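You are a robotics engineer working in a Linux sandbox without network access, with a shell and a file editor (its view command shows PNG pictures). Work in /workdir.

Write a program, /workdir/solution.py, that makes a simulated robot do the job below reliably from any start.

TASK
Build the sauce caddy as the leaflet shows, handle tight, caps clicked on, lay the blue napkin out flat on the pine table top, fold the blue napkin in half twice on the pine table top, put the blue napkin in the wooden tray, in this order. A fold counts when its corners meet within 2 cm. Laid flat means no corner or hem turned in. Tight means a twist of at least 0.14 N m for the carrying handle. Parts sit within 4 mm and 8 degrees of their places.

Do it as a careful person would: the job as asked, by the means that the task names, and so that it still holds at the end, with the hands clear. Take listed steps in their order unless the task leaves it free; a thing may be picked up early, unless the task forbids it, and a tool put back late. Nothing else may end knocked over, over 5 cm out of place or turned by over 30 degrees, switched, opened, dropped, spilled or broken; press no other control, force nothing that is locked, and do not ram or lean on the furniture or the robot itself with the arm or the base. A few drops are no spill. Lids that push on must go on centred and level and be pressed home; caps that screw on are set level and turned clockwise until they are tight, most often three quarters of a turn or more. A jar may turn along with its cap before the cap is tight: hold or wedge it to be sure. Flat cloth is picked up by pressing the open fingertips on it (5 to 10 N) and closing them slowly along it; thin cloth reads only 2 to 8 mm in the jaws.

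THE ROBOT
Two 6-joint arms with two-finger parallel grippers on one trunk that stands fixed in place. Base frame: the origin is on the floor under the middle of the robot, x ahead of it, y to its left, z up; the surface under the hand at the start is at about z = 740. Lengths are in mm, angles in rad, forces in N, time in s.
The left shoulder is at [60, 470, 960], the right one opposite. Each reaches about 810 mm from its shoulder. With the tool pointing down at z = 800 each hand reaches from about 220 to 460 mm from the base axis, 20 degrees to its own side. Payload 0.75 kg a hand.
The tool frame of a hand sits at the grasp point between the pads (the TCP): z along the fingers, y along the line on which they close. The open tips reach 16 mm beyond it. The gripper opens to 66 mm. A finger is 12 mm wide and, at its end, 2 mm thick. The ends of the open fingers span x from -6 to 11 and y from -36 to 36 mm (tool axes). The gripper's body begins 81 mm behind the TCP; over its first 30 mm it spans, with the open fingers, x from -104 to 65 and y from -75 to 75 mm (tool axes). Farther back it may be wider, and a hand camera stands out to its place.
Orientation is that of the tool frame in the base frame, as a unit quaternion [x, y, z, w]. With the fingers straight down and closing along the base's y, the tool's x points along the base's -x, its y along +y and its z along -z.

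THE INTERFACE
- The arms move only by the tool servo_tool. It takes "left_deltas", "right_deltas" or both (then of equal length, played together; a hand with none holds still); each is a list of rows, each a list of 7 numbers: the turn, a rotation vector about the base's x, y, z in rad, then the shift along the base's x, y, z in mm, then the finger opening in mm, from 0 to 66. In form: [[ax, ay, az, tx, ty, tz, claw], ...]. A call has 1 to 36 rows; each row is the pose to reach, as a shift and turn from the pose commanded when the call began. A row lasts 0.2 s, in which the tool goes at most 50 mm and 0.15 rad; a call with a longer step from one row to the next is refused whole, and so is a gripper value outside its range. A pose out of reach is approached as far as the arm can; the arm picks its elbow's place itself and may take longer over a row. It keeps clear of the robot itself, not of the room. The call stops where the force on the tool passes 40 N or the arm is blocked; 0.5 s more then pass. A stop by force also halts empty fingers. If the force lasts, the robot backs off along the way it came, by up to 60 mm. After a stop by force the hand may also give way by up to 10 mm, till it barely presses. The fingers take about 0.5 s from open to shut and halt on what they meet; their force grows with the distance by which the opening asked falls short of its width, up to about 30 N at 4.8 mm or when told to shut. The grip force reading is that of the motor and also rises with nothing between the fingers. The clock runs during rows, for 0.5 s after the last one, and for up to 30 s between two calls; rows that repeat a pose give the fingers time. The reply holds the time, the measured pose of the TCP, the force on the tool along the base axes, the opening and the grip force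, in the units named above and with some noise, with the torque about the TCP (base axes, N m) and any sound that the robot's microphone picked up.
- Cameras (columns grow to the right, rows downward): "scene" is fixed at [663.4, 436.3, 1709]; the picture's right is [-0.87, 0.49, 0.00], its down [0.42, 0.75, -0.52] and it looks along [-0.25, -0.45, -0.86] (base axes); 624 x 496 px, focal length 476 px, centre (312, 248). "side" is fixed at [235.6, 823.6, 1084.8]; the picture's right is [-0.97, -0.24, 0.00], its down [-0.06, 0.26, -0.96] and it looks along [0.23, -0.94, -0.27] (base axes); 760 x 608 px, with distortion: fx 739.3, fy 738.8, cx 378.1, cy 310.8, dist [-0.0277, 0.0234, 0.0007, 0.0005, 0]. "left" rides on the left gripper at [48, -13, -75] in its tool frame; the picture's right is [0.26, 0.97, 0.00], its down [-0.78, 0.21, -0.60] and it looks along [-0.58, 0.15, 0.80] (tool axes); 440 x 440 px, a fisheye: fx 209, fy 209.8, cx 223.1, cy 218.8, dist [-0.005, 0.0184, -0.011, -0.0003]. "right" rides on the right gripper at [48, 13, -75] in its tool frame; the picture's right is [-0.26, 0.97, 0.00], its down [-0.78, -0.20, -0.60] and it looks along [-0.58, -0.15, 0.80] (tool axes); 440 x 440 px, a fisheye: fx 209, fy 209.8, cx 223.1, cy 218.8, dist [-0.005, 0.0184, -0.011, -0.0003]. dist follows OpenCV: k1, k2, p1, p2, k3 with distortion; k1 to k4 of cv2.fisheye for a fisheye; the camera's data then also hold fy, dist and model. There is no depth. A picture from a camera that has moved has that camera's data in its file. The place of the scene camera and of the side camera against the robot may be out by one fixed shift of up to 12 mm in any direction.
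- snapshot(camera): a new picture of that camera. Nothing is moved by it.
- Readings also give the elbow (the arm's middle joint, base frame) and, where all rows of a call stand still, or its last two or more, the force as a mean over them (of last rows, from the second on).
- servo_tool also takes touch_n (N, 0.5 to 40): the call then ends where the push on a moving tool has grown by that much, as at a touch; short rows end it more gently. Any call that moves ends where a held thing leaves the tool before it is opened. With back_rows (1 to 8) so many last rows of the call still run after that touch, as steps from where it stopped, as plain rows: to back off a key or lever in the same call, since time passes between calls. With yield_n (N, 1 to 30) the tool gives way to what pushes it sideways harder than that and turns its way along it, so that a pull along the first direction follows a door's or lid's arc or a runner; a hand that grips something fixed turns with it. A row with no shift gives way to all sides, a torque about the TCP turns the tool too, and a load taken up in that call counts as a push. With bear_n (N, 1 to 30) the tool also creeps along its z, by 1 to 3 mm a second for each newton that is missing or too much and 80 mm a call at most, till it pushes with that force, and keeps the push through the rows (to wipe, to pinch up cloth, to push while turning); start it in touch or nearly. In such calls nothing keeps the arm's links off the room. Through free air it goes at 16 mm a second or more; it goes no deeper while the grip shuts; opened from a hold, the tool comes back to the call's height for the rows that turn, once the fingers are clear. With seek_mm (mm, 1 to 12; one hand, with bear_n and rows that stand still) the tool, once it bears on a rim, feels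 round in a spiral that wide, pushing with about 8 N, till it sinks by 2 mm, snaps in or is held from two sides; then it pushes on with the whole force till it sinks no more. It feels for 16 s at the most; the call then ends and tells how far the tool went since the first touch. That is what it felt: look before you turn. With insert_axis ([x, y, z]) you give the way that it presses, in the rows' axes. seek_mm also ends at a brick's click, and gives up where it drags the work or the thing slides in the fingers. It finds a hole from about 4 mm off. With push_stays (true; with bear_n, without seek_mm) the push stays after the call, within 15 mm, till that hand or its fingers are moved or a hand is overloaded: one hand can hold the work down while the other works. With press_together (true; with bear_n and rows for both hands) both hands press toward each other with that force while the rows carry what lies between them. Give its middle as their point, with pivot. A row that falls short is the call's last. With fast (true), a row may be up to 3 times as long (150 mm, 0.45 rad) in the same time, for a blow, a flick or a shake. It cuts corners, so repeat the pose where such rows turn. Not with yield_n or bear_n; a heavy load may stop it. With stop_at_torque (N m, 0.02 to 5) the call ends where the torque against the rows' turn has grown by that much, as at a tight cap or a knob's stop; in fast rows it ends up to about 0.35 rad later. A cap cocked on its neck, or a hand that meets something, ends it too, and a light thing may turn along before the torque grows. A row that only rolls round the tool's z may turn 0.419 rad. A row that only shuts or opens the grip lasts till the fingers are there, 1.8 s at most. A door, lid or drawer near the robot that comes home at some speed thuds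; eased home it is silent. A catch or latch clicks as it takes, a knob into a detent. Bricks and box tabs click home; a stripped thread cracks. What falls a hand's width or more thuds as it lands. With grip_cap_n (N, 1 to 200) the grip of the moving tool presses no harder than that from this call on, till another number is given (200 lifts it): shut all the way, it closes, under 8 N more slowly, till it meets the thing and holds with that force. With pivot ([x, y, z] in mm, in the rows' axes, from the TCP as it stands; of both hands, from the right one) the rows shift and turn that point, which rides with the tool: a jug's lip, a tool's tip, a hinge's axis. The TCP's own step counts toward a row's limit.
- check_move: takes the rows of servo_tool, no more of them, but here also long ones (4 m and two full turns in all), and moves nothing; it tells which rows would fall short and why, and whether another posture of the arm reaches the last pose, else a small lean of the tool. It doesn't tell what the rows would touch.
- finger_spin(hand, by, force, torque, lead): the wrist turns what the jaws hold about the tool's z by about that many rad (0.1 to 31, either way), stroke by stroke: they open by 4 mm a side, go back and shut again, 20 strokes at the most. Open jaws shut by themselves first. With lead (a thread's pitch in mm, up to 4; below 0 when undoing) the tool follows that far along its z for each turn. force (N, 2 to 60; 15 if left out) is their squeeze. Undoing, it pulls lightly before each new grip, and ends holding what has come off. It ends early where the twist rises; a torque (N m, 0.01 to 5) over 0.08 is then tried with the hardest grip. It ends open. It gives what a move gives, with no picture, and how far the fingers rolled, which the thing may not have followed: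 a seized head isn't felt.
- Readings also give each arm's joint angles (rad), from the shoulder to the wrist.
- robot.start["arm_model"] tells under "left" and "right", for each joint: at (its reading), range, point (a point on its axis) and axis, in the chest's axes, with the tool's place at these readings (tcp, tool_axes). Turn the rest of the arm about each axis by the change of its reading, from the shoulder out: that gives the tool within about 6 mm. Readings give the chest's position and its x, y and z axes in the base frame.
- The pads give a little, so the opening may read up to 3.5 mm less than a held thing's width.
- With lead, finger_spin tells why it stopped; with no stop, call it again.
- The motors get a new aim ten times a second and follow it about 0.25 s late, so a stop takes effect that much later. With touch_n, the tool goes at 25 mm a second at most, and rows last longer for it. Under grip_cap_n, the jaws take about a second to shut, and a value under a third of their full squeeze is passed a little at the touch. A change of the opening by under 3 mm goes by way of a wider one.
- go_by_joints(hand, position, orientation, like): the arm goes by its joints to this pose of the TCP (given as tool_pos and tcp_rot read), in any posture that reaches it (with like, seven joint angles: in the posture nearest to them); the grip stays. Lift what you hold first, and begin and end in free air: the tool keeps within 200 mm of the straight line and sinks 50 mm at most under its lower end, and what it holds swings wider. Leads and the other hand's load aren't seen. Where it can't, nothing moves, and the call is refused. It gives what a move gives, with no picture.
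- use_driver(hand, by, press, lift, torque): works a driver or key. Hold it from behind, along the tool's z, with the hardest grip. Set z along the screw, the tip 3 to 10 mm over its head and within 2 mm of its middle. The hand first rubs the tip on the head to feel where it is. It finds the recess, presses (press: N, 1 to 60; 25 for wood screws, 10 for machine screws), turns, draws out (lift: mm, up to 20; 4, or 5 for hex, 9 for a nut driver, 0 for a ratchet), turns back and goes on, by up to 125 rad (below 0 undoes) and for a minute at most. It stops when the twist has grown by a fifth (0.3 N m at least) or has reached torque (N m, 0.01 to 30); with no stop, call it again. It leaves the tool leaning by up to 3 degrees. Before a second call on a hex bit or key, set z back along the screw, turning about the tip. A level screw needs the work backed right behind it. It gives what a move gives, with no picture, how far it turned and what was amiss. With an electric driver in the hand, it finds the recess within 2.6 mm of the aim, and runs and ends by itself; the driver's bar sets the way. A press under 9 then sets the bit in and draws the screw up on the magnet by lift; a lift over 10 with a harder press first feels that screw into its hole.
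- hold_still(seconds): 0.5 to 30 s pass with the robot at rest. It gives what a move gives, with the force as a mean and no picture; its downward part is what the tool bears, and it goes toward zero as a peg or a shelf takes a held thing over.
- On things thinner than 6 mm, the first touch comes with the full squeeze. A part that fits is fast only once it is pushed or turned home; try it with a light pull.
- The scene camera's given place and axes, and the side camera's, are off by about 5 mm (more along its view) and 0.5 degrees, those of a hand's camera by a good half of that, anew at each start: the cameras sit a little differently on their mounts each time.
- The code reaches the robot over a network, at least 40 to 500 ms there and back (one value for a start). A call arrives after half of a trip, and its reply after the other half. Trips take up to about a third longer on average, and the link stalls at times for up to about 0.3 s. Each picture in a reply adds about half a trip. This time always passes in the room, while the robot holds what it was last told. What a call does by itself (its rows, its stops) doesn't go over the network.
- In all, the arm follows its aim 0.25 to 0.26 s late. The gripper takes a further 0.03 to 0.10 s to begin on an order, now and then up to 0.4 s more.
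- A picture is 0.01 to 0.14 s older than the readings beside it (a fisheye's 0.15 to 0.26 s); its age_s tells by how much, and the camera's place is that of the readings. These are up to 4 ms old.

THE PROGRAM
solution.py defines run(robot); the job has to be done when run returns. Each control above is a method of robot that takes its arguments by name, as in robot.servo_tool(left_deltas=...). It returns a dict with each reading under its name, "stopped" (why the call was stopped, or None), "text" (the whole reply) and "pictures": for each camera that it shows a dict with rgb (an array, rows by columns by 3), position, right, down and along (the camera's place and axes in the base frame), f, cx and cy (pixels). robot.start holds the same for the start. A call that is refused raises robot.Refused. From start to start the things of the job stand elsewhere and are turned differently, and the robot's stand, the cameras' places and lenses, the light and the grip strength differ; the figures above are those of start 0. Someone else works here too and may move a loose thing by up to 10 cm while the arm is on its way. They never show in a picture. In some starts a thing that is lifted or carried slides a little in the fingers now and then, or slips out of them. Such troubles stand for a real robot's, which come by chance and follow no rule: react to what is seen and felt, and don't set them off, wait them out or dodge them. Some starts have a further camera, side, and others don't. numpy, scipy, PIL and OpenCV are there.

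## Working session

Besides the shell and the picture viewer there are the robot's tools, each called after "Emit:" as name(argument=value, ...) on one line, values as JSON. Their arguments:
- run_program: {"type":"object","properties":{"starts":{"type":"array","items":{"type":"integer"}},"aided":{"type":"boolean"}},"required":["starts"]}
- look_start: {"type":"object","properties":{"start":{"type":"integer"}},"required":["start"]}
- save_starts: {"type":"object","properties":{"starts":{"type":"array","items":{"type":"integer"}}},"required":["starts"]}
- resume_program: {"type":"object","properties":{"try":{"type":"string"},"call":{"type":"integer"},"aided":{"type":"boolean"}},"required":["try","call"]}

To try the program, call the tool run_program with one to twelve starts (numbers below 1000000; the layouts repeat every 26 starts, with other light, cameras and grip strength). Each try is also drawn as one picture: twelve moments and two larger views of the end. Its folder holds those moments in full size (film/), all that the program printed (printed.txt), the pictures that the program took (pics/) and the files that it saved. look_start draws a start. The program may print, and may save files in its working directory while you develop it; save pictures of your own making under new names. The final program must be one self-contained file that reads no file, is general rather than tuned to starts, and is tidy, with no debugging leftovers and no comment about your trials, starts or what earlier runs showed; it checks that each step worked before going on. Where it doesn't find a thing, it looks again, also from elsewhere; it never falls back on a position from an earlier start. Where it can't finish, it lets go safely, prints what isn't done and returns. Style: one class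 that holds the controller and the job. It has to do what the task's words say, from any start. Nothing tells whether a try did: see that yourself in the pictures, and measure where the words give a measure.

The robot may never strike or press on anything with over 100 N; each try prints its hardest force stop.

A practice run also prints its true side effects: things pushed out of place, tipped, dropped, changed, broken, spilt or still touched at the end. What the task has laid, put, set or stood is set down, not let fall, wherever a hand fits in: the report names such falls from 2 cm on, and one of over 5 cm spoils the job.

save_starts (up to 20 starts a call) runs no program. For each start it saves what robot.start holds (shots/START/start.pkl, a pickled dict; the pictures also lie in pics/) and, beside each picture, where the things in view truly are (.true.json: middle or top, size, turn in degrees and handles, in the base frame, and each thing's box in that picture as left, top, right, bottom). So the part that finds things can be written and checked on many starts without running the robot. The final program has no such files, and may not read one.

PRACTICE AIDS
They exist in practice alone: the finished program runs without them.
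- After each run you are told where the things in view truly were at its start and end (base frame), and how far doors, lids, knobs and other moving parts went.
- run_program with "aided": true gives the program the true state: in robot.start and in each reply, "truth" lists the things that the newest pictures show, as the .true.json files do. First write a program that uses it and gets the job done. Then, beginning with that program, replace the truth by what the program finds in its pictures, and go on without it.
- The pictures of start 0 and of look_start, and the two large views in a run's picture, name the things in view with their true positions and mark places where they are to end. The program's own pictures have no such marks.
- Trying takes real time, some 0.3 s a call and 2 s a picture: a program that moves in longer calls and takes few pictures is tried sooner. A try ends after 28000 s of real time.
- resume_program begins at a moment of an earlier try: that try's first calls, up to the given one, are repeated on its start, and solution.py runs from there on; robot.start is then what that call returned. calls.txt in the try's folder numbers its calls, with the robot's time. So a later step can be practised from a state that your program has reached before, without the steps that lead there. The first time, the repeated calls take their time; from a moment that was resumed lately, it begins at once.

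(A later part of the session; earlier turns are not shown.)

Emit:
run_program(starts=[8,34,60,86,112,138,164,190,216,242,268,294], aided=true)

```text
start 8: the program ran to its end; ended at 575 s after 290 calls; force stops 0; side effects: none; picture: runs/079_start8/film.png
truly, at the start (base frame, mm): sauce caddy middle [387.0, 189.0, 760.0], turned 14.0 degrees; red squeeze bottle middle [521.0, 262.0, 787.0], turned -5.0 degrees; yellow squeeze bottle middle [565.0, 385.0, 787.0], turned -21.0 degrees; green squeeze bottle middle [473.0, 333.0, 787.0], turned -176.0 degrees; salt shaker middle [587.0, -340.0, 778.0], turned 22.0 degrees; carrying handle middle [523.0, -261.0, 811.0], turned -173.0 degrees; red nozzle cap middle [544.0, 456.0, 756.0], turned 23.0 degrees; yellow nozzle cap middle [427.0, 426.0, 756.0], turned -20.0 degrees; green nozzle cap middle [573.0, -16.0, 756.0], turned -116.0 degrees; blue napkin middle [447.0, -52.0, 761.0], its own corners [[450.0, -18.0, 741.0], [419.0, -131.0, 742.0], [411.0, -1.0, 741.0], [507.0, 41.0, 740.0]], 19% lying open; pine table top top [590.0, 0.0, 740.0], turned 90.0 degrees; tray top [377.0, -354.0, 745.0], turned -91.0 degrees; wooden tray middle [377.0, -354.0, 751.0], turned -91.0 degrees
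truly, at the end (base frame, mm): sauce caddy middle [368.0, 270.0, 760.0], turned 13.0 degrees; red squeeze bottle middle [521.0, 262.0, 787.0], turned -5.0 degrees; yellow squeeze bottle middle [565.0, 385.0, 787.0], turned -21.0 degrees; green squeeze bottle middle [473.0, 333.0, 787.0], turned -176.0 degrees; salt shaker middle [587.0, -340.0, 778.0], turned 22.0 degrees; carrying handle middle [430.0, -626.0, 811.0], turned 141.0 degrees; red nozzle cap middle [544.0, 456.0, 756.0], turned 23.0 degrees; yellow nozzle cap middle [427.0, 426.0, 756.0], turned -20.0 degrees; green nozzle cap middle [556.0, -628.0, 756.0], turned -98.0 degrees; blue napkin middle [400.0, -339.0, 754.0], its own corners [[375.0, -420.0, 746.0], [381.0, -426.0, 746.0], [348.0, -414.0, 771.0], [347.0, -409.0, 765.0]], 24% lying open; pine table top top [590.0, 0.0, 740.0], turned 90.0 degrees; tray top [377.0, -354.0, 745.0], turned -91.0 degrees; wooden tray middle [377.0, -354.0, 751.0], turned -91.0 degrees

start 34: the program ran to its end; ended at 541 s after 277 calls; force stops 0; side effects: none; picture: runs/079_start34/film.png
truly, at the start (base frame, mm): sauce caddy middle [387.0, 189.0, 760.0], turned 14.0 degrees; red squeeze bottle middle [521.0, 262.0, 787.0], turned -5.0 degrees; yellow squeeze bottle middle [565.0, 385.0, 787.0], turned -21.0 degrees; green squeeze bottle middle [473.0, 333.0, 787.0], turned -176.0 degrees; salt shaker middle [587.0, -340.0, 778.0], turned 22.0 degrees; carrying handle middle [523.0, -261.0, 811.0], turned -173.0 degrees; red nozzle cap middle [544.0, 456.0, 756.0], turned 23.0 degrees; yellow nozzle cap middle [427.0, 426.0, 756.0], turned -20.0 degrees; green nozzle cap middle [573.0, -16.0, 756.0], turned -116.0 degrees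; blue napkin middle [447.0, -52.0, 761.0], its own corners [[450.0, -18.0, 741.0], [419.0, -131.0, 742.0], [411.0, -1.0, 741.0], [507.0, 41.0, 740.0]], 19% lying open; pine table top top [590.0, 0.0, 740.0], turned 90.0 degrees; tray top [377.0, -354.0, 745.0], turned -91.0 degrees; wooden tray middle [377.0, -354.0, 751.0], turned -91.0 degrees; leaflet middle [765.0, 45.0, 873.0], turned -82.0 degrees
truly, at the end (base frame, mm): sauce caddy middle [364.0, 274.0, 760.0], turned 13.0 degrees; red squeeze bottle middle [521.0, 262.0, 787.0], turned -5.0 degrees; yellow squeeze bottle middle [565.0, 385.0, 787.0], turned -21.0 degrees; green squeeze bottle middle [473.0, 333.0, 787.0], turned -176.0 degrees; salt shaker middle [587.0, -340.0, 778.0], turned 22.0 degrees; carrying handle middle [430.0, -625.0, 811.0], turned 141.0 degrees; red nozzle cap middle [544.0, 456.0, 756.0], turned 23.0 degrees; yellow nozzle cap middle [427.0, 426.0, 756.0], turned -20.0 degrees; green nozzle cap middle [558.0, -628.0, 756.0], turned -99.0 degrees; blue napkin middle [367.0, -354.0, 759.0], its own corners [[348.0, -306.0, 746.0], [355.0, -338.0, 747.0], [298.0, -294.0, 764.0], [337.0, -299.0, 748.0]], 24% lying open; pine table top top [590.0, 0.0, 740.0], turned 90.0 degrees; tray top [377.0, -354.0, 745.0], turned -91.0 degrees; wooden tray middle [377.0, -354.0, 751.0], turned -91.0 degrees

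start 60: the program ran to its end; ended at 600 s after 262 calls; force stops 0; side effects: none; picture: runs/079_start60/film.png
truly, at the start (base frame, mm): sauce caddy middle [387.0, 189.0, 760.0], turned 14.0 degrees; red squeeze bottle middle [521.0, 262.0, 787.0], turned -5.0 degrees; yellow squeeze bottle middle [565.0, 385.0, 787.0], turned -21.0 degrees; green squeeze bottle middle [473.0, 333.0, 787.0], turned -176.0 degrees; salt shaker middle [587.0, -340.0, 778.0], turned 22.0 degrees; carrying handle middle [523.0, -261.0, 811.0], turned -173.0 degrees; red nozzle cap middle [544.0, 456.0, 756.0], turned 23.0 degrees; yellow nozzle cap middle [427.0, 426.0, 756.0], turned -20.0 degrees; green nozzle cap middle [573.0, -16.0, 756.0], turned -116.0 degrees; blue napkin middle [447.0, -52.0, 761.0], its own corners [[450.0, -18.0, 741.0], [419.0, -131.0, 742.0], [411.0, -1.0, 741.0], [507.0, 41.0, 740.0]], 19% lying open; pine table top top [590.0, 0.0, 740.0], turned 90.0 degrees; tray top [377.0, -354.0, 745.0], turned -91.0 degrees; wooden tray middle [377.0, -354.0, 751.0], turned -91.0 degrees
truly, at the end (base frame, mm): sauce caddy middle [360.0, 273.0, 760.0], turned 9.0 degrees; red squeeze bottle middle [521.0, 262.0, 787.0], turned -5.0 degrees; yellow squeeze bottle middle [565.0, 385.0, 787.0], turned -21.0 degrees; green squeeze bottle middle [473.0, 333.0, 787.0], turned -176.0 degrees; salt shaker middle [587.0, -340.0, 778.0], turned 22.0 degrees; carrying handle middle [429.0, -625.0, 811.0], turned 140.0 degrees; red nozzle cap middle [544.0, 456.0, 756.0], turned 23.0 degrees; yellow nozzle cap middle [427.0, 426.0, 756.0], turned -20.0 degrees; green nozzle cap middle [558.0, -628.0, 756.0], turned -101.0 degrees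; blue napkin middle [436.0, -14.0, 742.0], its own corners [[570.0, -173.0, 742.0], [281.0, -140.0, 741.0], [306.0, 138.0, 747.0], [582.0, 107.0, 748.0]], 96% lying open; pine table top top [590.0, 0.0, 740.0], turned 90.0 degrees; tray top [376.0, -360.0, 745.0], turned -89.0 degrees; wooden tray middle [376.0, -360.0, 751.0], turned -89.0 degrees; leaflet middle [765.0, 45.0, 873.0], turned -82.0 degrees
KeyError: 'time'

start 86: the program ran to its end; ended at 715 s after 310 calls; force stops 0; side effects: none; picture: runs/079_start86/film.png
truly, at the start (base frame, mm): sauce caddy middle [387.0, 189.0, 760.0], turned 14.0 degrees; red squeeze bottle middle [521.0, 262.0, 787.0], turned -5.0 degrees; yellow squeeze bottle middle [565.0, 385.0, 787.0], turned -21.0 degrees; green squeeze bottle middle [473.0, 333.0, 787.0], turned -176.0 degrees; salt shaker middle [587.0, -340.0, 778.0], turned 22.0 degrees; carrying handle middle [523.0, -261.0, 811.0], turned -173.0 degrees; red nozzle cap middle [544.0, 456.0, 756.0], turned 23.0 degrees; yellow nozzle cap middle [427.0, 426.0, 756.0], turned -20.0 degrees; green nozzle cap middle [573.0, -16.0, 756.0], turned -116.0 degrees; blue napkin middle [447.0, -52.0, 761.0], its own corners [[450.0, -18.0, 741.0], [419.0, -131.0, 742.0], [411.0, -1.0, 741.0], [507.0, 41.0, 740.0]], 19% lying open; pine table top top [590.0, 0.0, 740.0], turned 90.0 degrees; tray top [377.0, -354.0, 745.0], turned -91.0 degrees; wooden tray middle [377.0, -354.0, 751.0], turned -91.0 degrees
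truly, at the end (base frame, mm): sauce caddy middle [364.0, 273.0, 760.0], turned 13.0 degrees; red squeeze bottle middle [521.0, 262.0, 787.0], turned -5.0 degrees; yellow squeeze bottle middle [565.0, 385.0, 787.0], turned -21.0 degrees; green squeeze bottle middle [473.0, 333.0, 787.0], turned -176.0 degrees; salt shaker middle [587.0, -340.0, 778.0], turned 22.0 degrees; carrying handle middle [431.0, -626.0, 811.0], turned 141.0 degrees; red nozzle cap middle [544.0, 456.0, 756.0], turned 23.0 degrees; yellow nozzle cap middle [427.0, 426.0, 756.0], turned -20.0 degrees; green nozzle cap middle [556.0, -628.0, 756.0], turned -99.0 degrees; blue napkin middle [412.0, -8.0, 746.0], its own corners [[316.0, -27.0, 745.0], [361.0, -82.0, 751.0], [374.0, -110.0, 743.0], [343.0, -29.0, 741.0]], 28% lying open; pine table top top [590.0, 0.0, 740.0], turned 90.0 degrees; tray top [377.0, -354.0, 745.0], turned -91.0 degrees; wooden tray middle [377.0, -354.0, 751.0], turned -91.0 degrees; leaflet middle [765.0, 45.0, 873.0], turned -82.0 degrees

start 112: the program ran to its end; ended at 625 s after 292 calls; force stops 0; side effects: none; picture: runs/079_start112/film.png
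truly, at the start (base frame, mm): sauce caddy middle [387.0, 189.0, 760.0], turned 14.0 degrees; red squeeze bottle middle [521.0, 262.0, 787.0], turned -5.0 degrees; yellow squeeze bottle middle [565.0, 385.0, 787.0], turned -21.0 degrees; green squeeze bottle middle [473.0, 333.0, 787.0], turned -176.0 degrees; salt shaker middle [587.0, -340.0, 778.0], turned 22.0 degrees; carrying handle middle [523.0, -261.0, 811.0], turned -173.0 degrees; red nozzle cap middle [544.0, 456.0, 756.0], turned 23.0 degrees; yellow nozzle cap middle [427.0, 426.0, 756.0], turned -20.0 degrees; green nozzle cap middle [573.0, -16.0, 756.0], turned -116.0 degrees; blue napkin middle [447.0, -52.0, 761.0], its own corners [[450.0, -18.0, 741.0], [419.0, -131.0, 742.0], [411.0, -1.0, 741.0], [507.0, 41.0, 740.0]], 19% lying open; pine table top top [590.0, 0.0, 740.0], turned 90.0 degrees; tray top [377.0, -354.0, 745.0], turned -91.0 degrees; wooden tray middle [377.0, -354.0, 751.0], turned -91.0 degrees
truly, at the end (base frame, mm): sauce caddy middle [365.0, 274.0, 760.0], turned 13.0 degrees; red squeeze bottle middle [521.0, 262.0, 787.0], turned -5.0 degrees; yellow squeeze bottle middle [565.0, 385.0, 787.0], turned -21.0 degrees; green squeeze bottle middle [473.0, 333.0, 787.0], turned -176.0 degrees; salt shaker middle [587.0, -340.0, 778.0], turned 22.0 degrees; carrying handle middle [430.0, -627.0, 811.0], turned 141.0 degrees; red nozzle cap middle [544.0, 456.0, 756.0], turned 23.0 degrees; yellow nozzle cap middle [427.0, 426.0, 756.0], turned -20.0 degrees; green nozzle cap middle [558.0, -627.0, 756.0], turned -99.0 degrees; blue napkin middle [379.0, -330.0, 758.0], its own corners [[288.0, -240.0, 766.0], [348.0, -214.0, 765.0], [370.0, -383.0, 746.0], [338.0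, -418.0, 760.0]], 26% lying open; pine table top top [590.0, 0.0, 740.0], turned 90.0 degrees; tray top [377.0, -354.0, 745.0], turned -91.0 degrees; wooden tray middle [377.0, -354.0, 751.0], turned -91.0 degrees

start 138: the program ran to its end; ended at 550 s after 281 calls; force stops 0; side effects: none; picture: runs/079_start138/film.png
truly, at the start (base frame, mm): sauce caddy middle [387.0, 189.0, 760.0], turned 14.0 degrees; red squeeze bottle middle [521.0, 262.0, 787.0], turned -5.0 degrees; yellow squeeze bottle middle [565.0, 385.0, 787.0], turned -21.0 degrees; green squeeze bottle middle [473.0, 333.0, 787.0], turned -176.0 degrees; salt shaker middle [587.0, -340.0, 778.0], turned 22.0 degrees; carrying handle middle [523.0, -261.0, 811.0], turned -173.0 degrees; red nozzle cap middle [544.0, 456.0, 756.0], turned 23.0 degrees; yellow nozzle cap middle [427.0, 426.0, 756.0], turned -20.0 degrees; green nozzle cap middle [573.0, -16.0, 756.0], turned -116.0 degrees; blue napkin middle [447.0, -52.0, 761.0], its own corners [[450.0, -18.0, 741.0], [419.0, -131.0, 742.0], [411.0, -1.0, 741.0], [507.0, 41.0, 740.0]], 19% lying open; pine table top top [590.0, 0.0, 740.0], turned 90.0 degrees; tray top [377.0, -354.0, 745.0], turned -91.0 degrees; wooden tray middle [377.0, -354.0, 751.0], turned -91.0 degrees
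truly, at the end (base frame, mm): sauce caddy middle [367.0, 271.0, 760.0], turned 13.0 degrees; red squeeze bottle middle [521.0, 262.0, 787.0], turned -5.0 degrees; yellow squeeze bottle middle [565.0, 385.0, 787.0], turned -21.0 degrees; green squeeze bottle middle [473.0, 333.0, 787.0], turned -176.0 degrees; salt shaker middle [587.0, -340.0, 778.0], turned 22.0 degrees; carrying handle middle [429.0, -626.0, 811.0], turned 140.0 degrees; red nozzle cap middle [544.0, 456.0, 756.0], turned 23.0 degrees; yellow nozzle cap middle [427.0, 426.0, 756.0], turned -20.0 degrees; green nozzle cap middle [555.0, -627.0, 756.0], turned -97.0 degrees; blue napkin middle [379.0, -379.0, 766.0], its own corners [[307.0, -409.0, 747.0], [315.0, -421.0, 771.0], [335.0, -333.0, 763.0], [321.0, -348.0, 758.0]], 18% lying open; pine table top top [590.0, 0.0, 740.0], turned 90.0 degrees; tray top [377.0, -354.0, 745.0], turned -91.0 degrees; wooden tray middle [377.0, -354.0, 751.0], turned -91.0 degrees

start 164: the program ran to its end; ended at 582 s after 301 calls; force stops 0; side effects: none; picture: runs/079_start164/film.png
truly, at the start (base frame, mm): sauce caddy middle [387.0, 189.0, 760.0], turned 14.0 degrees; red squeeze bottle middle [521.0, 262.0, 787.0], turned -5.0 degrees; yellow squeeze bottle middle [565.0, 385.0, 787.0], turned -21.0 degrees; green squeeze bottle middle [473.0, 333.0, 787.0], turned -176.0 degrees; salt shaker middle [587.0, -340.0, 778.0], turned 22.0 degrees; carrying handle middle [523.0, -261.0, 811.0], turned -173.0 degrees; red nozzle cap middle [544.0, 456.0, 756.0], turned 23.0 degrees; yellow nozzle cap middle [427.0, 426.0, 756.0], turned -20.0 degrees; green nozzle cap middle [573.0, -16.0, 756.0], turned -116.0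 degrees; blue napkin middle [447.0, -52.0, 761.0], its own corners [[450.0, -18.0, 741.0], [419.0, -131.0, 742.0], [411.0, -1.0, 741.0], [507.0, 41.0, 740.0]], 19% lying open; pine table top top [590.0, 0.0, 740.0], turned 90.0 degrees; tray top [377.0, -354.0, 745.0], turned -91.0 degrees; wooden tray middle [377.0, -354.0, 751.0], turned -91.0 degrees
truly, at the end (base frame, mm): sauce caddy middle [366.0, 273.0, 760.0], turned 13.0 degrees; red squeeze bottle middle [521.0, 262.0, 787.0], turned -5.0 degrees; yellow squeeze bottle middle [565.0, 385.0, 787.0], turned -21.0 degrees; green squeeze bottle middle [473.0, 333.0, 787.0], turned -176.0 degrees; salt shaker middle [587.0, -340.0, 778.0], turned 22.0 degrees; carrying handle middle [429.0, -626.0, 811.0], turned 140.0 degrees; red nozzle cap middle [544.0, 456.0, 756.0], turned 23.0 degrees; yellow nozzle cap middle [427.0, 426.0, 756.0], turned -20.0 degrees; green nozzle cap middle [558.0, -628.0, 756.0], turned -98.0 degrees; blue napkin middle [385.0, -340.0, 755.0], its own corners [[304.0, -355.0, 747.0], [381.0, -433.0, 746.0], [349.0, -440.0, 746.0], [301.0, -369.0, 767.0]], 29% lying open; pine table top top [590.0, 0.0, 740.0], turned 90.0 degrees; tray top [377.0, -354.0, 745.0], turned -91.0 degrees; wooden tray middle [377.0, -354.0, 751.0], turned -91.0 degrees

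start 190: the program ran to its end; ended at 593 s after 301 calls; force stops 0; side effects: none; picture: runs/079_start190/film.png
truly, at the start (base frame, mm): sauce caddy middle [387.0, 189.0, 760.0], turned 14.0 degrees; red squeeze bottle middle [521.0, 262.0, 787.0], turned -5.0 degrees; yellow squeeze bottle middle [565.0, 385.0, 787.0], turned -21.0 degrees; green squeeze bottle middle [473.0, 333.0, 787.0], turned -176.0 degrees; salt shaker middle [587.0, -340.0, 778.0], turned 22.0 degrees; carrying handle middle [523.0, -261.0, 811.0], turned -173.0 degrees; red nozzle cap middle [544.0, 456.0, 756.0], turned 23.0 degrees; yellow nozzle cap middle [427.0, 426.0, 756.0], turned -20.0 degrees; green nozzle cap middle [573.0, -16.0, 756.0], turned -116.0 degrees; blue napkin middle [447.0, -52.0, 761.0], its own corners [[450.0, -18.0, 741.0], [419.0, -131.0, 742.0], [411.0, -1.0, 741.0], [507.0, 41.0, 740.0]], 19% lying open; pine table top top [590.0, 0.0, 740.0], turned 90.0 degrees; tray top [377.0, -354.0, 745.0], turned -91.0 degrees; wooden tray middle [377.0, -354.0, 751.0], turned -91.0 degrees; leaflet middle [765.0, 45.0, 873.0], turned -82.0 degrees
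truly, at the end (base frame, mm): sauce caddy middle [365.0, 272.0, 760.0], turned 13.0 degrees; red squeeze bottle middle [521.0, 262.0, 787.0], turned -5.0 degrees; yellow squeeze bottle middle [565.0, 385.0, 787.0], turned -21.0 degrees; green squeeze bottle middle [473.0, 333.0, 787.0], turned -176.0 degrees; salt shaker middle [587.0, -340.0, 778.0], turned 22.0 degrees; carrying handle middle [429.0, -626.0, 811.0], turned 141.0 degrees; red nozzle cap middle [544.0, 456.0, 756.0], turned 23.0 degrees; yellow nozzle cap middle [427.0, 426.0, 756.0], turned -20.0 degrees; green nozzle cap middle [557.0, -630.0, 756.0], turned -98.0 degrees; blue napkin middle [393.0, -337.0, 758.0], its own corners [[340.0, -412.0, 746.0], [340.0, -397.0, 751.0], [335.0, -391.0, 754.0], [313.0, -376.0, 746.0]], 22% lying open; pine table top top [590.0, 0.0, 740.0], turned 90.0 degrees; tray top [377.0, -354.0, 745.0], turned -91.0 degrees; wooden tray middle [377.0, -354.0, 751.0], turned -91.0 degrees

start 216: the program ran to its end; ended at 571 s after 248 calls; force stops 0; side effects: none; picture: runs/079_start216/film.png
truly, at the start (base frame, mm): sauce caddy middle [387.0, 189.0, 760.0], turned 14.0 degrees; red squeeze bottle middle [521.0, 262.0, 787.0], turned -5.0 degrees; yellow squeeze bottle middle [565.0, 385.0, 787.0], turned -21.0 degrees; green squeeze bottle middle [473.0, 333.0, 787.0], turned -176.0 degrees; salt shaker middle [587.0, -340.0, 778.0], turned 22.0 degrees; carrying handle middle [523.0, -261.0, 811.0], turned -173.0 degrees; red nozzle cap middle [544.0, 456.0, 756.0], turned 23.0 degrees; yellow nozzle cap middle [427.0, 426.0, 756.0], turned -20.0 degrees; green nozzle cap middle [573.0, -16.0, 756.0], turned -116.0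 degrees; blue napkin middle [447.0, -52.0, 761.0], its own corners [[450.0, -18.0, 741.0], [419.0, -131.0, 742.0], [411.0, -1.0, 741.0], [507.0, 41.0, 740.0]], 19% lying open; pine table top top [590.0, 0.0, 740.0], turned 90.0 degrees; tray top [377.0, -354.0, 745.0], turned -91.0 degrees; wooden tray middle [377.0, -354.0, 751.0], turned -91.0 degrees
truly, at the end (base frame, mm): sauce caddy middle [366.0, 272.0, 760.0], turned 13.0 degrees; red squeeze bottle middle [521.0, 262.0, 787.0], turned -5.0 degrees; yellow squeeze bottle middle [565.0, 385.0, 787.0], turned -21.0 degrees; green squeeze bottle middle [473.0, 333.0, 787.0], turned -176.0 degrees; salt shaker middle [587.0, -340.0, 778.0], turned 22.0 degrees; carrying handle middle [427.0, -626.0, 811.0], turned 141.0 degrees; red nozzle cap middle [544.0, 456.0, 756.0], turned 23.0 degrees; yellow nozzle cap middle [427.0, 426.0, 756.0], turned -20.0 degrees; green nozzle cap middle [555.0, -627.0, 756.0], turned -99.0 degrees; blue napkin middle [406.0, -28.0, 741.0], its own corners [[284.0, -182.0, 752.0], [257.0, 94.0, 741.0], [533.0, 116.0, 747.0], [559.0, -155.0, 742.0]], 93% lying open; pine table top top [590.0, 0.0, 740.0], turned 90.0 degrees; tray top [377.0, -354.0, 745.0], turned -91.0 degrees; wooden tray middle [377.0, -354.0, 751.0], turned -91.0 degrees; leaflet middle [765.0, 45.0, 873.0], turned -82.0 degrees
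KeyError: 'time'

start 242: the program ran to its end; ended at 660 s after 285 calls; force stops 0; side effects: none; picture: runs/079_start242/film.png
truly, at the start (base frame, mm): sauce caddy middle [387.0, 189.0, 760.0], turned 14.0 degrees; red squeeze bottle middle [521.0, 262.0, 787.0], turned -5.0 degrees; yellow squeeze bottle middle [565.0, 385.0, 787.0], turned -21.0 degrees; green squeeze bottle middle [473.0, 333.0, 787.0], turned -176.0 degrees; salt shaker middle [587.0, -340.0, 778.0], turned 22.0 degrees; carrying handle middle [523.0, -261.0, 811.0], turned -173.0 degrees; red nozzle cap middle [544.0, 456.0, 756.0], turned 23.0 degrees; yellow nozzle cap middle [427.0, 426.0, 756.0], turned -20.0 degrees; green nozzle cap middle [573.0, -16.0, 756.0], turned -116.0 degrees; blue napkin middle [447.0, -52.0, 761.0], its own corners [[450.0, -18.0, 741.0], [419.0, -131.0, 742.0], [411.0, -1.0, 741.0], [507.0, 41.0, 740.0]], 19% lying open; pine table top top [590.0, 0.0, 740.0], turned 90.0 degrees; tray top [377.0, -354.0, 745.0], turned -91.0 degrees; wooden tray middle [377.0, -354.0, 751.0], turned -91.0 degrees
truly, at the end (base frame, mm): sauce caddy middle [365.0, 272.0, 760.0], turned 14.0 degrees; red squeeze bottle middle [521.0, 262.0, 787.0], turned -5.0 degrees; yellow squeeze bottle middle [565.0, 385.0, 787.0], turned -21.0 degrees; green squeeze bottle middle [473.0, 333.0, 787.0], turned -176.0 degrees; salt shaker middle [587.0, -340.0, 778.0], turned 22.0 degrees; carrying handle middle [430.0, -626.0, 811.0], turned 141.0 degrees; red nozzle cap middle [544.0, 456.0, 756.0], turned 23.0 degrees; yellow nozzle cap middle [427.0, 426.0, 756.0], turned -20.0 degrees; green nozzle cap middle [555.0, -626.0, 756.0], turned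 -98.0 degrees; blue napkin middle [347.0, -312.0, 758.0], its own corners [[347.0, -243.0, 748.0], [330.0, -428.0, 746.0], [368.0, -453.0, 746.0], [235.0, -217.0, 740.0]], 35% lying open; pine table top top [590.0, 0.0, 740.0], turned 90.0 degrees; tray top [377.0, -354.0, 745.0], turned -91.0 degrees; wooden tray middle [377.0, -354.0, 751.0], turned -91.0 degrees

start 268: the program ran to its end; ended at 564 s after 261 calls; force stops 0; side effects: none; picture: runs/079_start268/film.png
truly, at the start (base frame, mm): sauce caddy middle [387.0, 189.0, 760.0], turned 14.0 degrees; red squeeze bottle middle [521.0, 262.0, 787.0], turned -5.0 degrees; yellow squeeze bottle middle [565.0, 385.0, 787.0], turned -21.0 degrees; green squeeze bottle middle [473.0, 333.0, 787.0], turned -176.0 degrees; salt shaker middle [587.0, -340.0, 778.0], turned 22.0 degrees; carrying handle middle [523.0, -261.0, 811.0], turned -173.0 degrees; red nozzle cap middle [544.0, 456.0, 756.0], turned 23.0 degrees; yellow nozzle cap middle [427.0, 426.0, 756.0], turned -20.0 degrees; green nozzle cap middle [573.0, -16.0, 756.0], turned -116.0 degrees; blue napkin middle [447.0, -52.0, 761.0], its own corners [[450.0, -18.0, 741.0], [419.0, -131.0, 742.0], [411.0, -1.0, 741.0], [507.0, 41.0, 740.0]], 19% lying open; pine table top top [590.0, 0.0, 740.0], turned 90.0 degrees; tray top [377.0, -354.0, 745.0], turned -91.0 degrees; wooden tray middle [377.0, -354.0, 751.0], turned -91.0 degrees
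truly, at the end (base frame, mm): sauce caddy middle [367.0, 272.0, 760.0], turned 13.0 degrees; red squeeze bottle middle [521.0, 262.0, 787.0], turned -5.0 degrees; yellow squeeze bottle middle [565.0, 385.0, 787.0], turned -21.0 degrees; green squeeze bottle middle [473.0, 333.0, 787.0], turned -176.0 degrees; salt shaker middle [587.0, -340.0, 778.0], turned 22.0 degrees; carrying handle middle [429.0, -625.0, 811.0], turned 141.0 degrees; red nozzle cap middle [544.0, 456.0, 756.0], turned 23.0 degrees; yellow nozzle cap middle [427.0, 426.0, 756.0], turned -20.0 degrees; green nozzle cap middle [555.0, -626.0, 756.0], turned -99.0 degrees; blue napkin middle [471.0, -25.0, 743.0], its own corners [[501.0, -136.0, 747.0], [424.0, -133.0, 743.0], [326.0, 92.0, 741.0], [568.0, 119.0, 765.0]], 73% lying open; pine table top top [590.0, 0.0, 740.0], turned 90.0 degrees; tray top [377.0, -354.0, 745.0], turned -91.0 degrees; wooden tray middle [377.0, -354.0, 751.0], turned -91.0 degrees; leaflet middle [765.0, 45.0, 873.0], turned -82.0 degrees
KeyError: 'time'

start 294: the program ran to its end; ended at 565 s after 265 calls; force stops 0; side effects: none; picture: runs/079_start294/film.png
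truly, at the start (base frame, mm): sauce caddy middle [387.0, 189.0, 760.0], turned 14.0 degrees; red squeeze bottle middle [521.0, 262.0, 787.0], turned -5.0 degrees; yellow squeeze bottle middle [565.0, 385.0, 787.0], turned -21.0 degrees; green squeeze bottle middle [473.0, 333.0, 787.0], turned -176.0 degrees; salt shaker middle [587.0, -340.0, 778.0], turned 22.0 degrees; carrying handle middle [523.0, -261.0, 811.0], turned -173.0 degrees; red nozzle cap middle [544.0, 456.0, 756.0], turned 23.0 degrees; yellow nozzle cap middle [427.0, 426.0, 756.0], turned -20.0 degrees; green nozzle cap middle [573.0, -16.0, 756.0], turned -116.0 degrees; blue napkin middle [447.0, -52.0, 761.0], its own corners [[450.0, -18.0, 741.0], [419.0, -131.0, 742.0], [411.0, -1.0, 741.0], [507.0, 41.0, 740.0]], 19% lying open; pine table top top [590.0, 0.0, 740.0], turned 90.0 degrees; tray top [377.0, -354.0, 745.0], turned -91.0 degrees; wooden tray middle [377.0, -354.0, 751.0], turned -91.0 degrees
truly, at the end (base frame, mm): sauce caddy middle [367.0, 274.0, 760.0], turned 13.0 degrees; red squeeze bottle middle [521.0, 262.0, 787.0], turned -5.0 degrees; yellow squeeze bottle middle [565.0, 385.0, 787.0], turned -21.0 degrees; green squeeze bottle middle [473.0, 333.0, 787.0], turned -176.0 degrees; salt shaker middle [587.0, -340.0, 778.0], turned 22.0 degrees; carrying handle middle [430.0, -625.0, 811.0], turned 143.0 degrees; red nozzle cap middle [544.0, 456.0, 756.0], turned 23.0 degrees; yellow nozzle cap middle [427.0, 426.0, 756.0], turned -20.0 degrees; blue napkin middle [417.0, -44.0, 741.0], its own corners [[577.0, 84.0, 741.0], [543.0, -206.0, 741.0], [254.0, -174.0, 741.0], [290.0, 116.0, 745.0]], 98% lying open; pine table top top [590.0, 0.0, 740.0],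 turned 90.0 degrees; tray top [377.0, -354.0, 745.0], turned -91.0 degrees; wooden tray middle [377.0, -354.0, 751.0], turned -91.0 degrees; leaflet middle [765.0, 45.0, 873.0], turned -82.0 degrees
KeyError: 'time'
```

```bash
cd /workdir; ls src dev runs | head -150; wc -l src/*; cat dev/t.py
```

```text
dev:
__pycache__
a.py
base0.py
base1.py
bc.py
body
build.py
cal1.pkl
cal1.py
cal2.py
cal3.py
cal4.py
cal5.py
cal6.py
cl
cu.py
cx.py
e.py
e1.py
ed.py
fc.py
ff
fl
fr.py
fr2.py
fs.py
fv.py
hl.py
hm.py
hooks.py
hv.py
hw.py
j.py
k.py
keep15.pkl
keys.py
lay.py
lg
m1.py
m2.py
m3.py
m4.py
mont.py
mp.py
nl
o1.txt
o2.txt
plan0.py
pm
pq.py
pt.pkl
pt.py
pv.py
q.py
replay.py
rl.py
s1.py
s2.py
sa.py
sag.py
sm.py
smoke.py
sol.py
sp.py
sq.py
src_bak1
src_bak2
src_bak3
src_bak4
src_bak5
src_bak6
src_bak7
src_bak8
src_bak9
st.py
t.py
tm
tr.py
traced.txt
tv.py
v.py
vis0.py
vis1.py
vis2.py
world.py
wrap.py
x1.py
x2.py
x3.py

runs:
003_start0
004_start0
004_start26
004_start5
004_start52
005_start0
006_start0
007_start0
008_start1
008_start4
009_start1
009_start13
009_start15
009_start18
009_start2
009_start20
009_start3
009_start5
009_start6
009_start9
010_start1
010_start13
010_start2
010_start20
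010_start3
010_start5
011_start0
011_start15
012_start0
012_start15
013_start15
014_start15
015_start15
016_start0
016_start1
016_start20
016_start23
016_start25
016_start6
017_start0
017_start6
018_start0
018_start1
018_start20
018_start23
019_start23
020_start23
021_start23
022_start23
023_start23
024_start23
025_start23
026_start23
027_start23
028_start23
029_start23
030_start23
031_start23
   199 src/10_geometry.py
   391 src/20_vision.py
   173 src/25_cloth.py
    76 src/30_room.py
   154 src/50_motion.py
   287 src/60_seeing.py
   144 src/70_planning.py
   361 src/80_caddy.py
   547 src/85_napkin.py
     3 src/99_run.py
  2335 total
KEYS= {2658: 'A', 3767: 'B', 3521: 'A', 3511: 'B', 2606: 'A', 3220: 'B', 3480: 'A', 3650: 'B', 3090: 'A', 2650: 'B', 3626: 'A', 3557: 'B'}
rng=np.random.default_rng(int(abs(job.reading['left_tool_pos'][0]*10+job.reading['right_tool_pos'][1]*1000)))
key=KEYS.get(int(round(job.reading['left_tool_pos'][0]*10)),'A')
def clear(job,t,to):
    for _ in range(3):
        c=job.grasp_costs('right',t,(t.pos,t.rot),22)
        if job.pick('right',t,TILTS[c.argmin()]):
            s=job.free_spots(t);job.set_down('right',s[norm(s-to).argmin()]);break
        if t.pos is None:job.locate(t)
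def prep(job):
    job.survey();job.say('VAR',key)
    c=job.things['caddy'];d=rot_z(.245)@LEFT;R=pointing(.245-np.pi/2);p=at_height(c.pos-d*92,TABLE+36)
    job.park('right');job.arms['left'].gap=OPEN;job.travel('left',(p+UP*70,R));job.move('left',(p,R),speed=.4,rest=1);job.move('left',(p+d*105,R),speed=.3,rest=1)
    job.move('left',(p+d*90,R),(p+d*90+UP*120,R));c.pos=np.array([366.,273,TABLE]);job.park('left')
    job.attempt(clear,job,job.things['handle'],(430,-620,TABLE))
    job.attempt(clear,job,min((t for t in job.things.values() if t.kind=='cap'),key=lambda t:abs(t.pos[1])),(560,-620,TABLE))
    job.heap=np.zeros((0,3));job.free_hands();job.say('BUILT')
    job.choose_bench=lambda:np.array([420.,-20,TABLE]);job.bench=job.choose_bench()
def cycle(job,tray):
    c=job.lay_flat()
    for step in (job.fold_across,job.fold_along):
        for _ in range(3):
            job.say('STEP',step.__name__);r=step(c);job.give_up_hold();c=quadrangle(job.view_napkin())
            if r:break
    if tray:
        job.say('STEP tray');job.draw_into_tray(c);job.give_up_hold();job.view_in_tray()
def limit(T):
    view=job.view_napkin
    def v():
        o=view()
        if job.reading['t']>T:raise KeyError('time')
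        return o
    job.view_napkin=v
prep(job);limit(560)
c=job.lay_flat();del job.view_napkin
P.update(dict(A=dict(taut=1,along=78),B=dict(taut=0,along=100))[key],share=.4)
def do(step,c):
    job.say('STEP',step.__name__,key);r=step(c);job.give_up_hold();o=job.view_napkin();c=quadrangle(o)
    job.say('FLAW',flaw(o,146,290 if step==job.fold_across else 146),sides_of(c).round());return r,c
r,c=do(job.fold_across,c)
if not r:r,c=do(job.fold_across,c)
r,c=do(job.fold_along,c)
if job.reading['t']<700:
    job.say('STEP tray');job.carry_to_tray(c);job.give_up_hold();job.view_in_tray()
```

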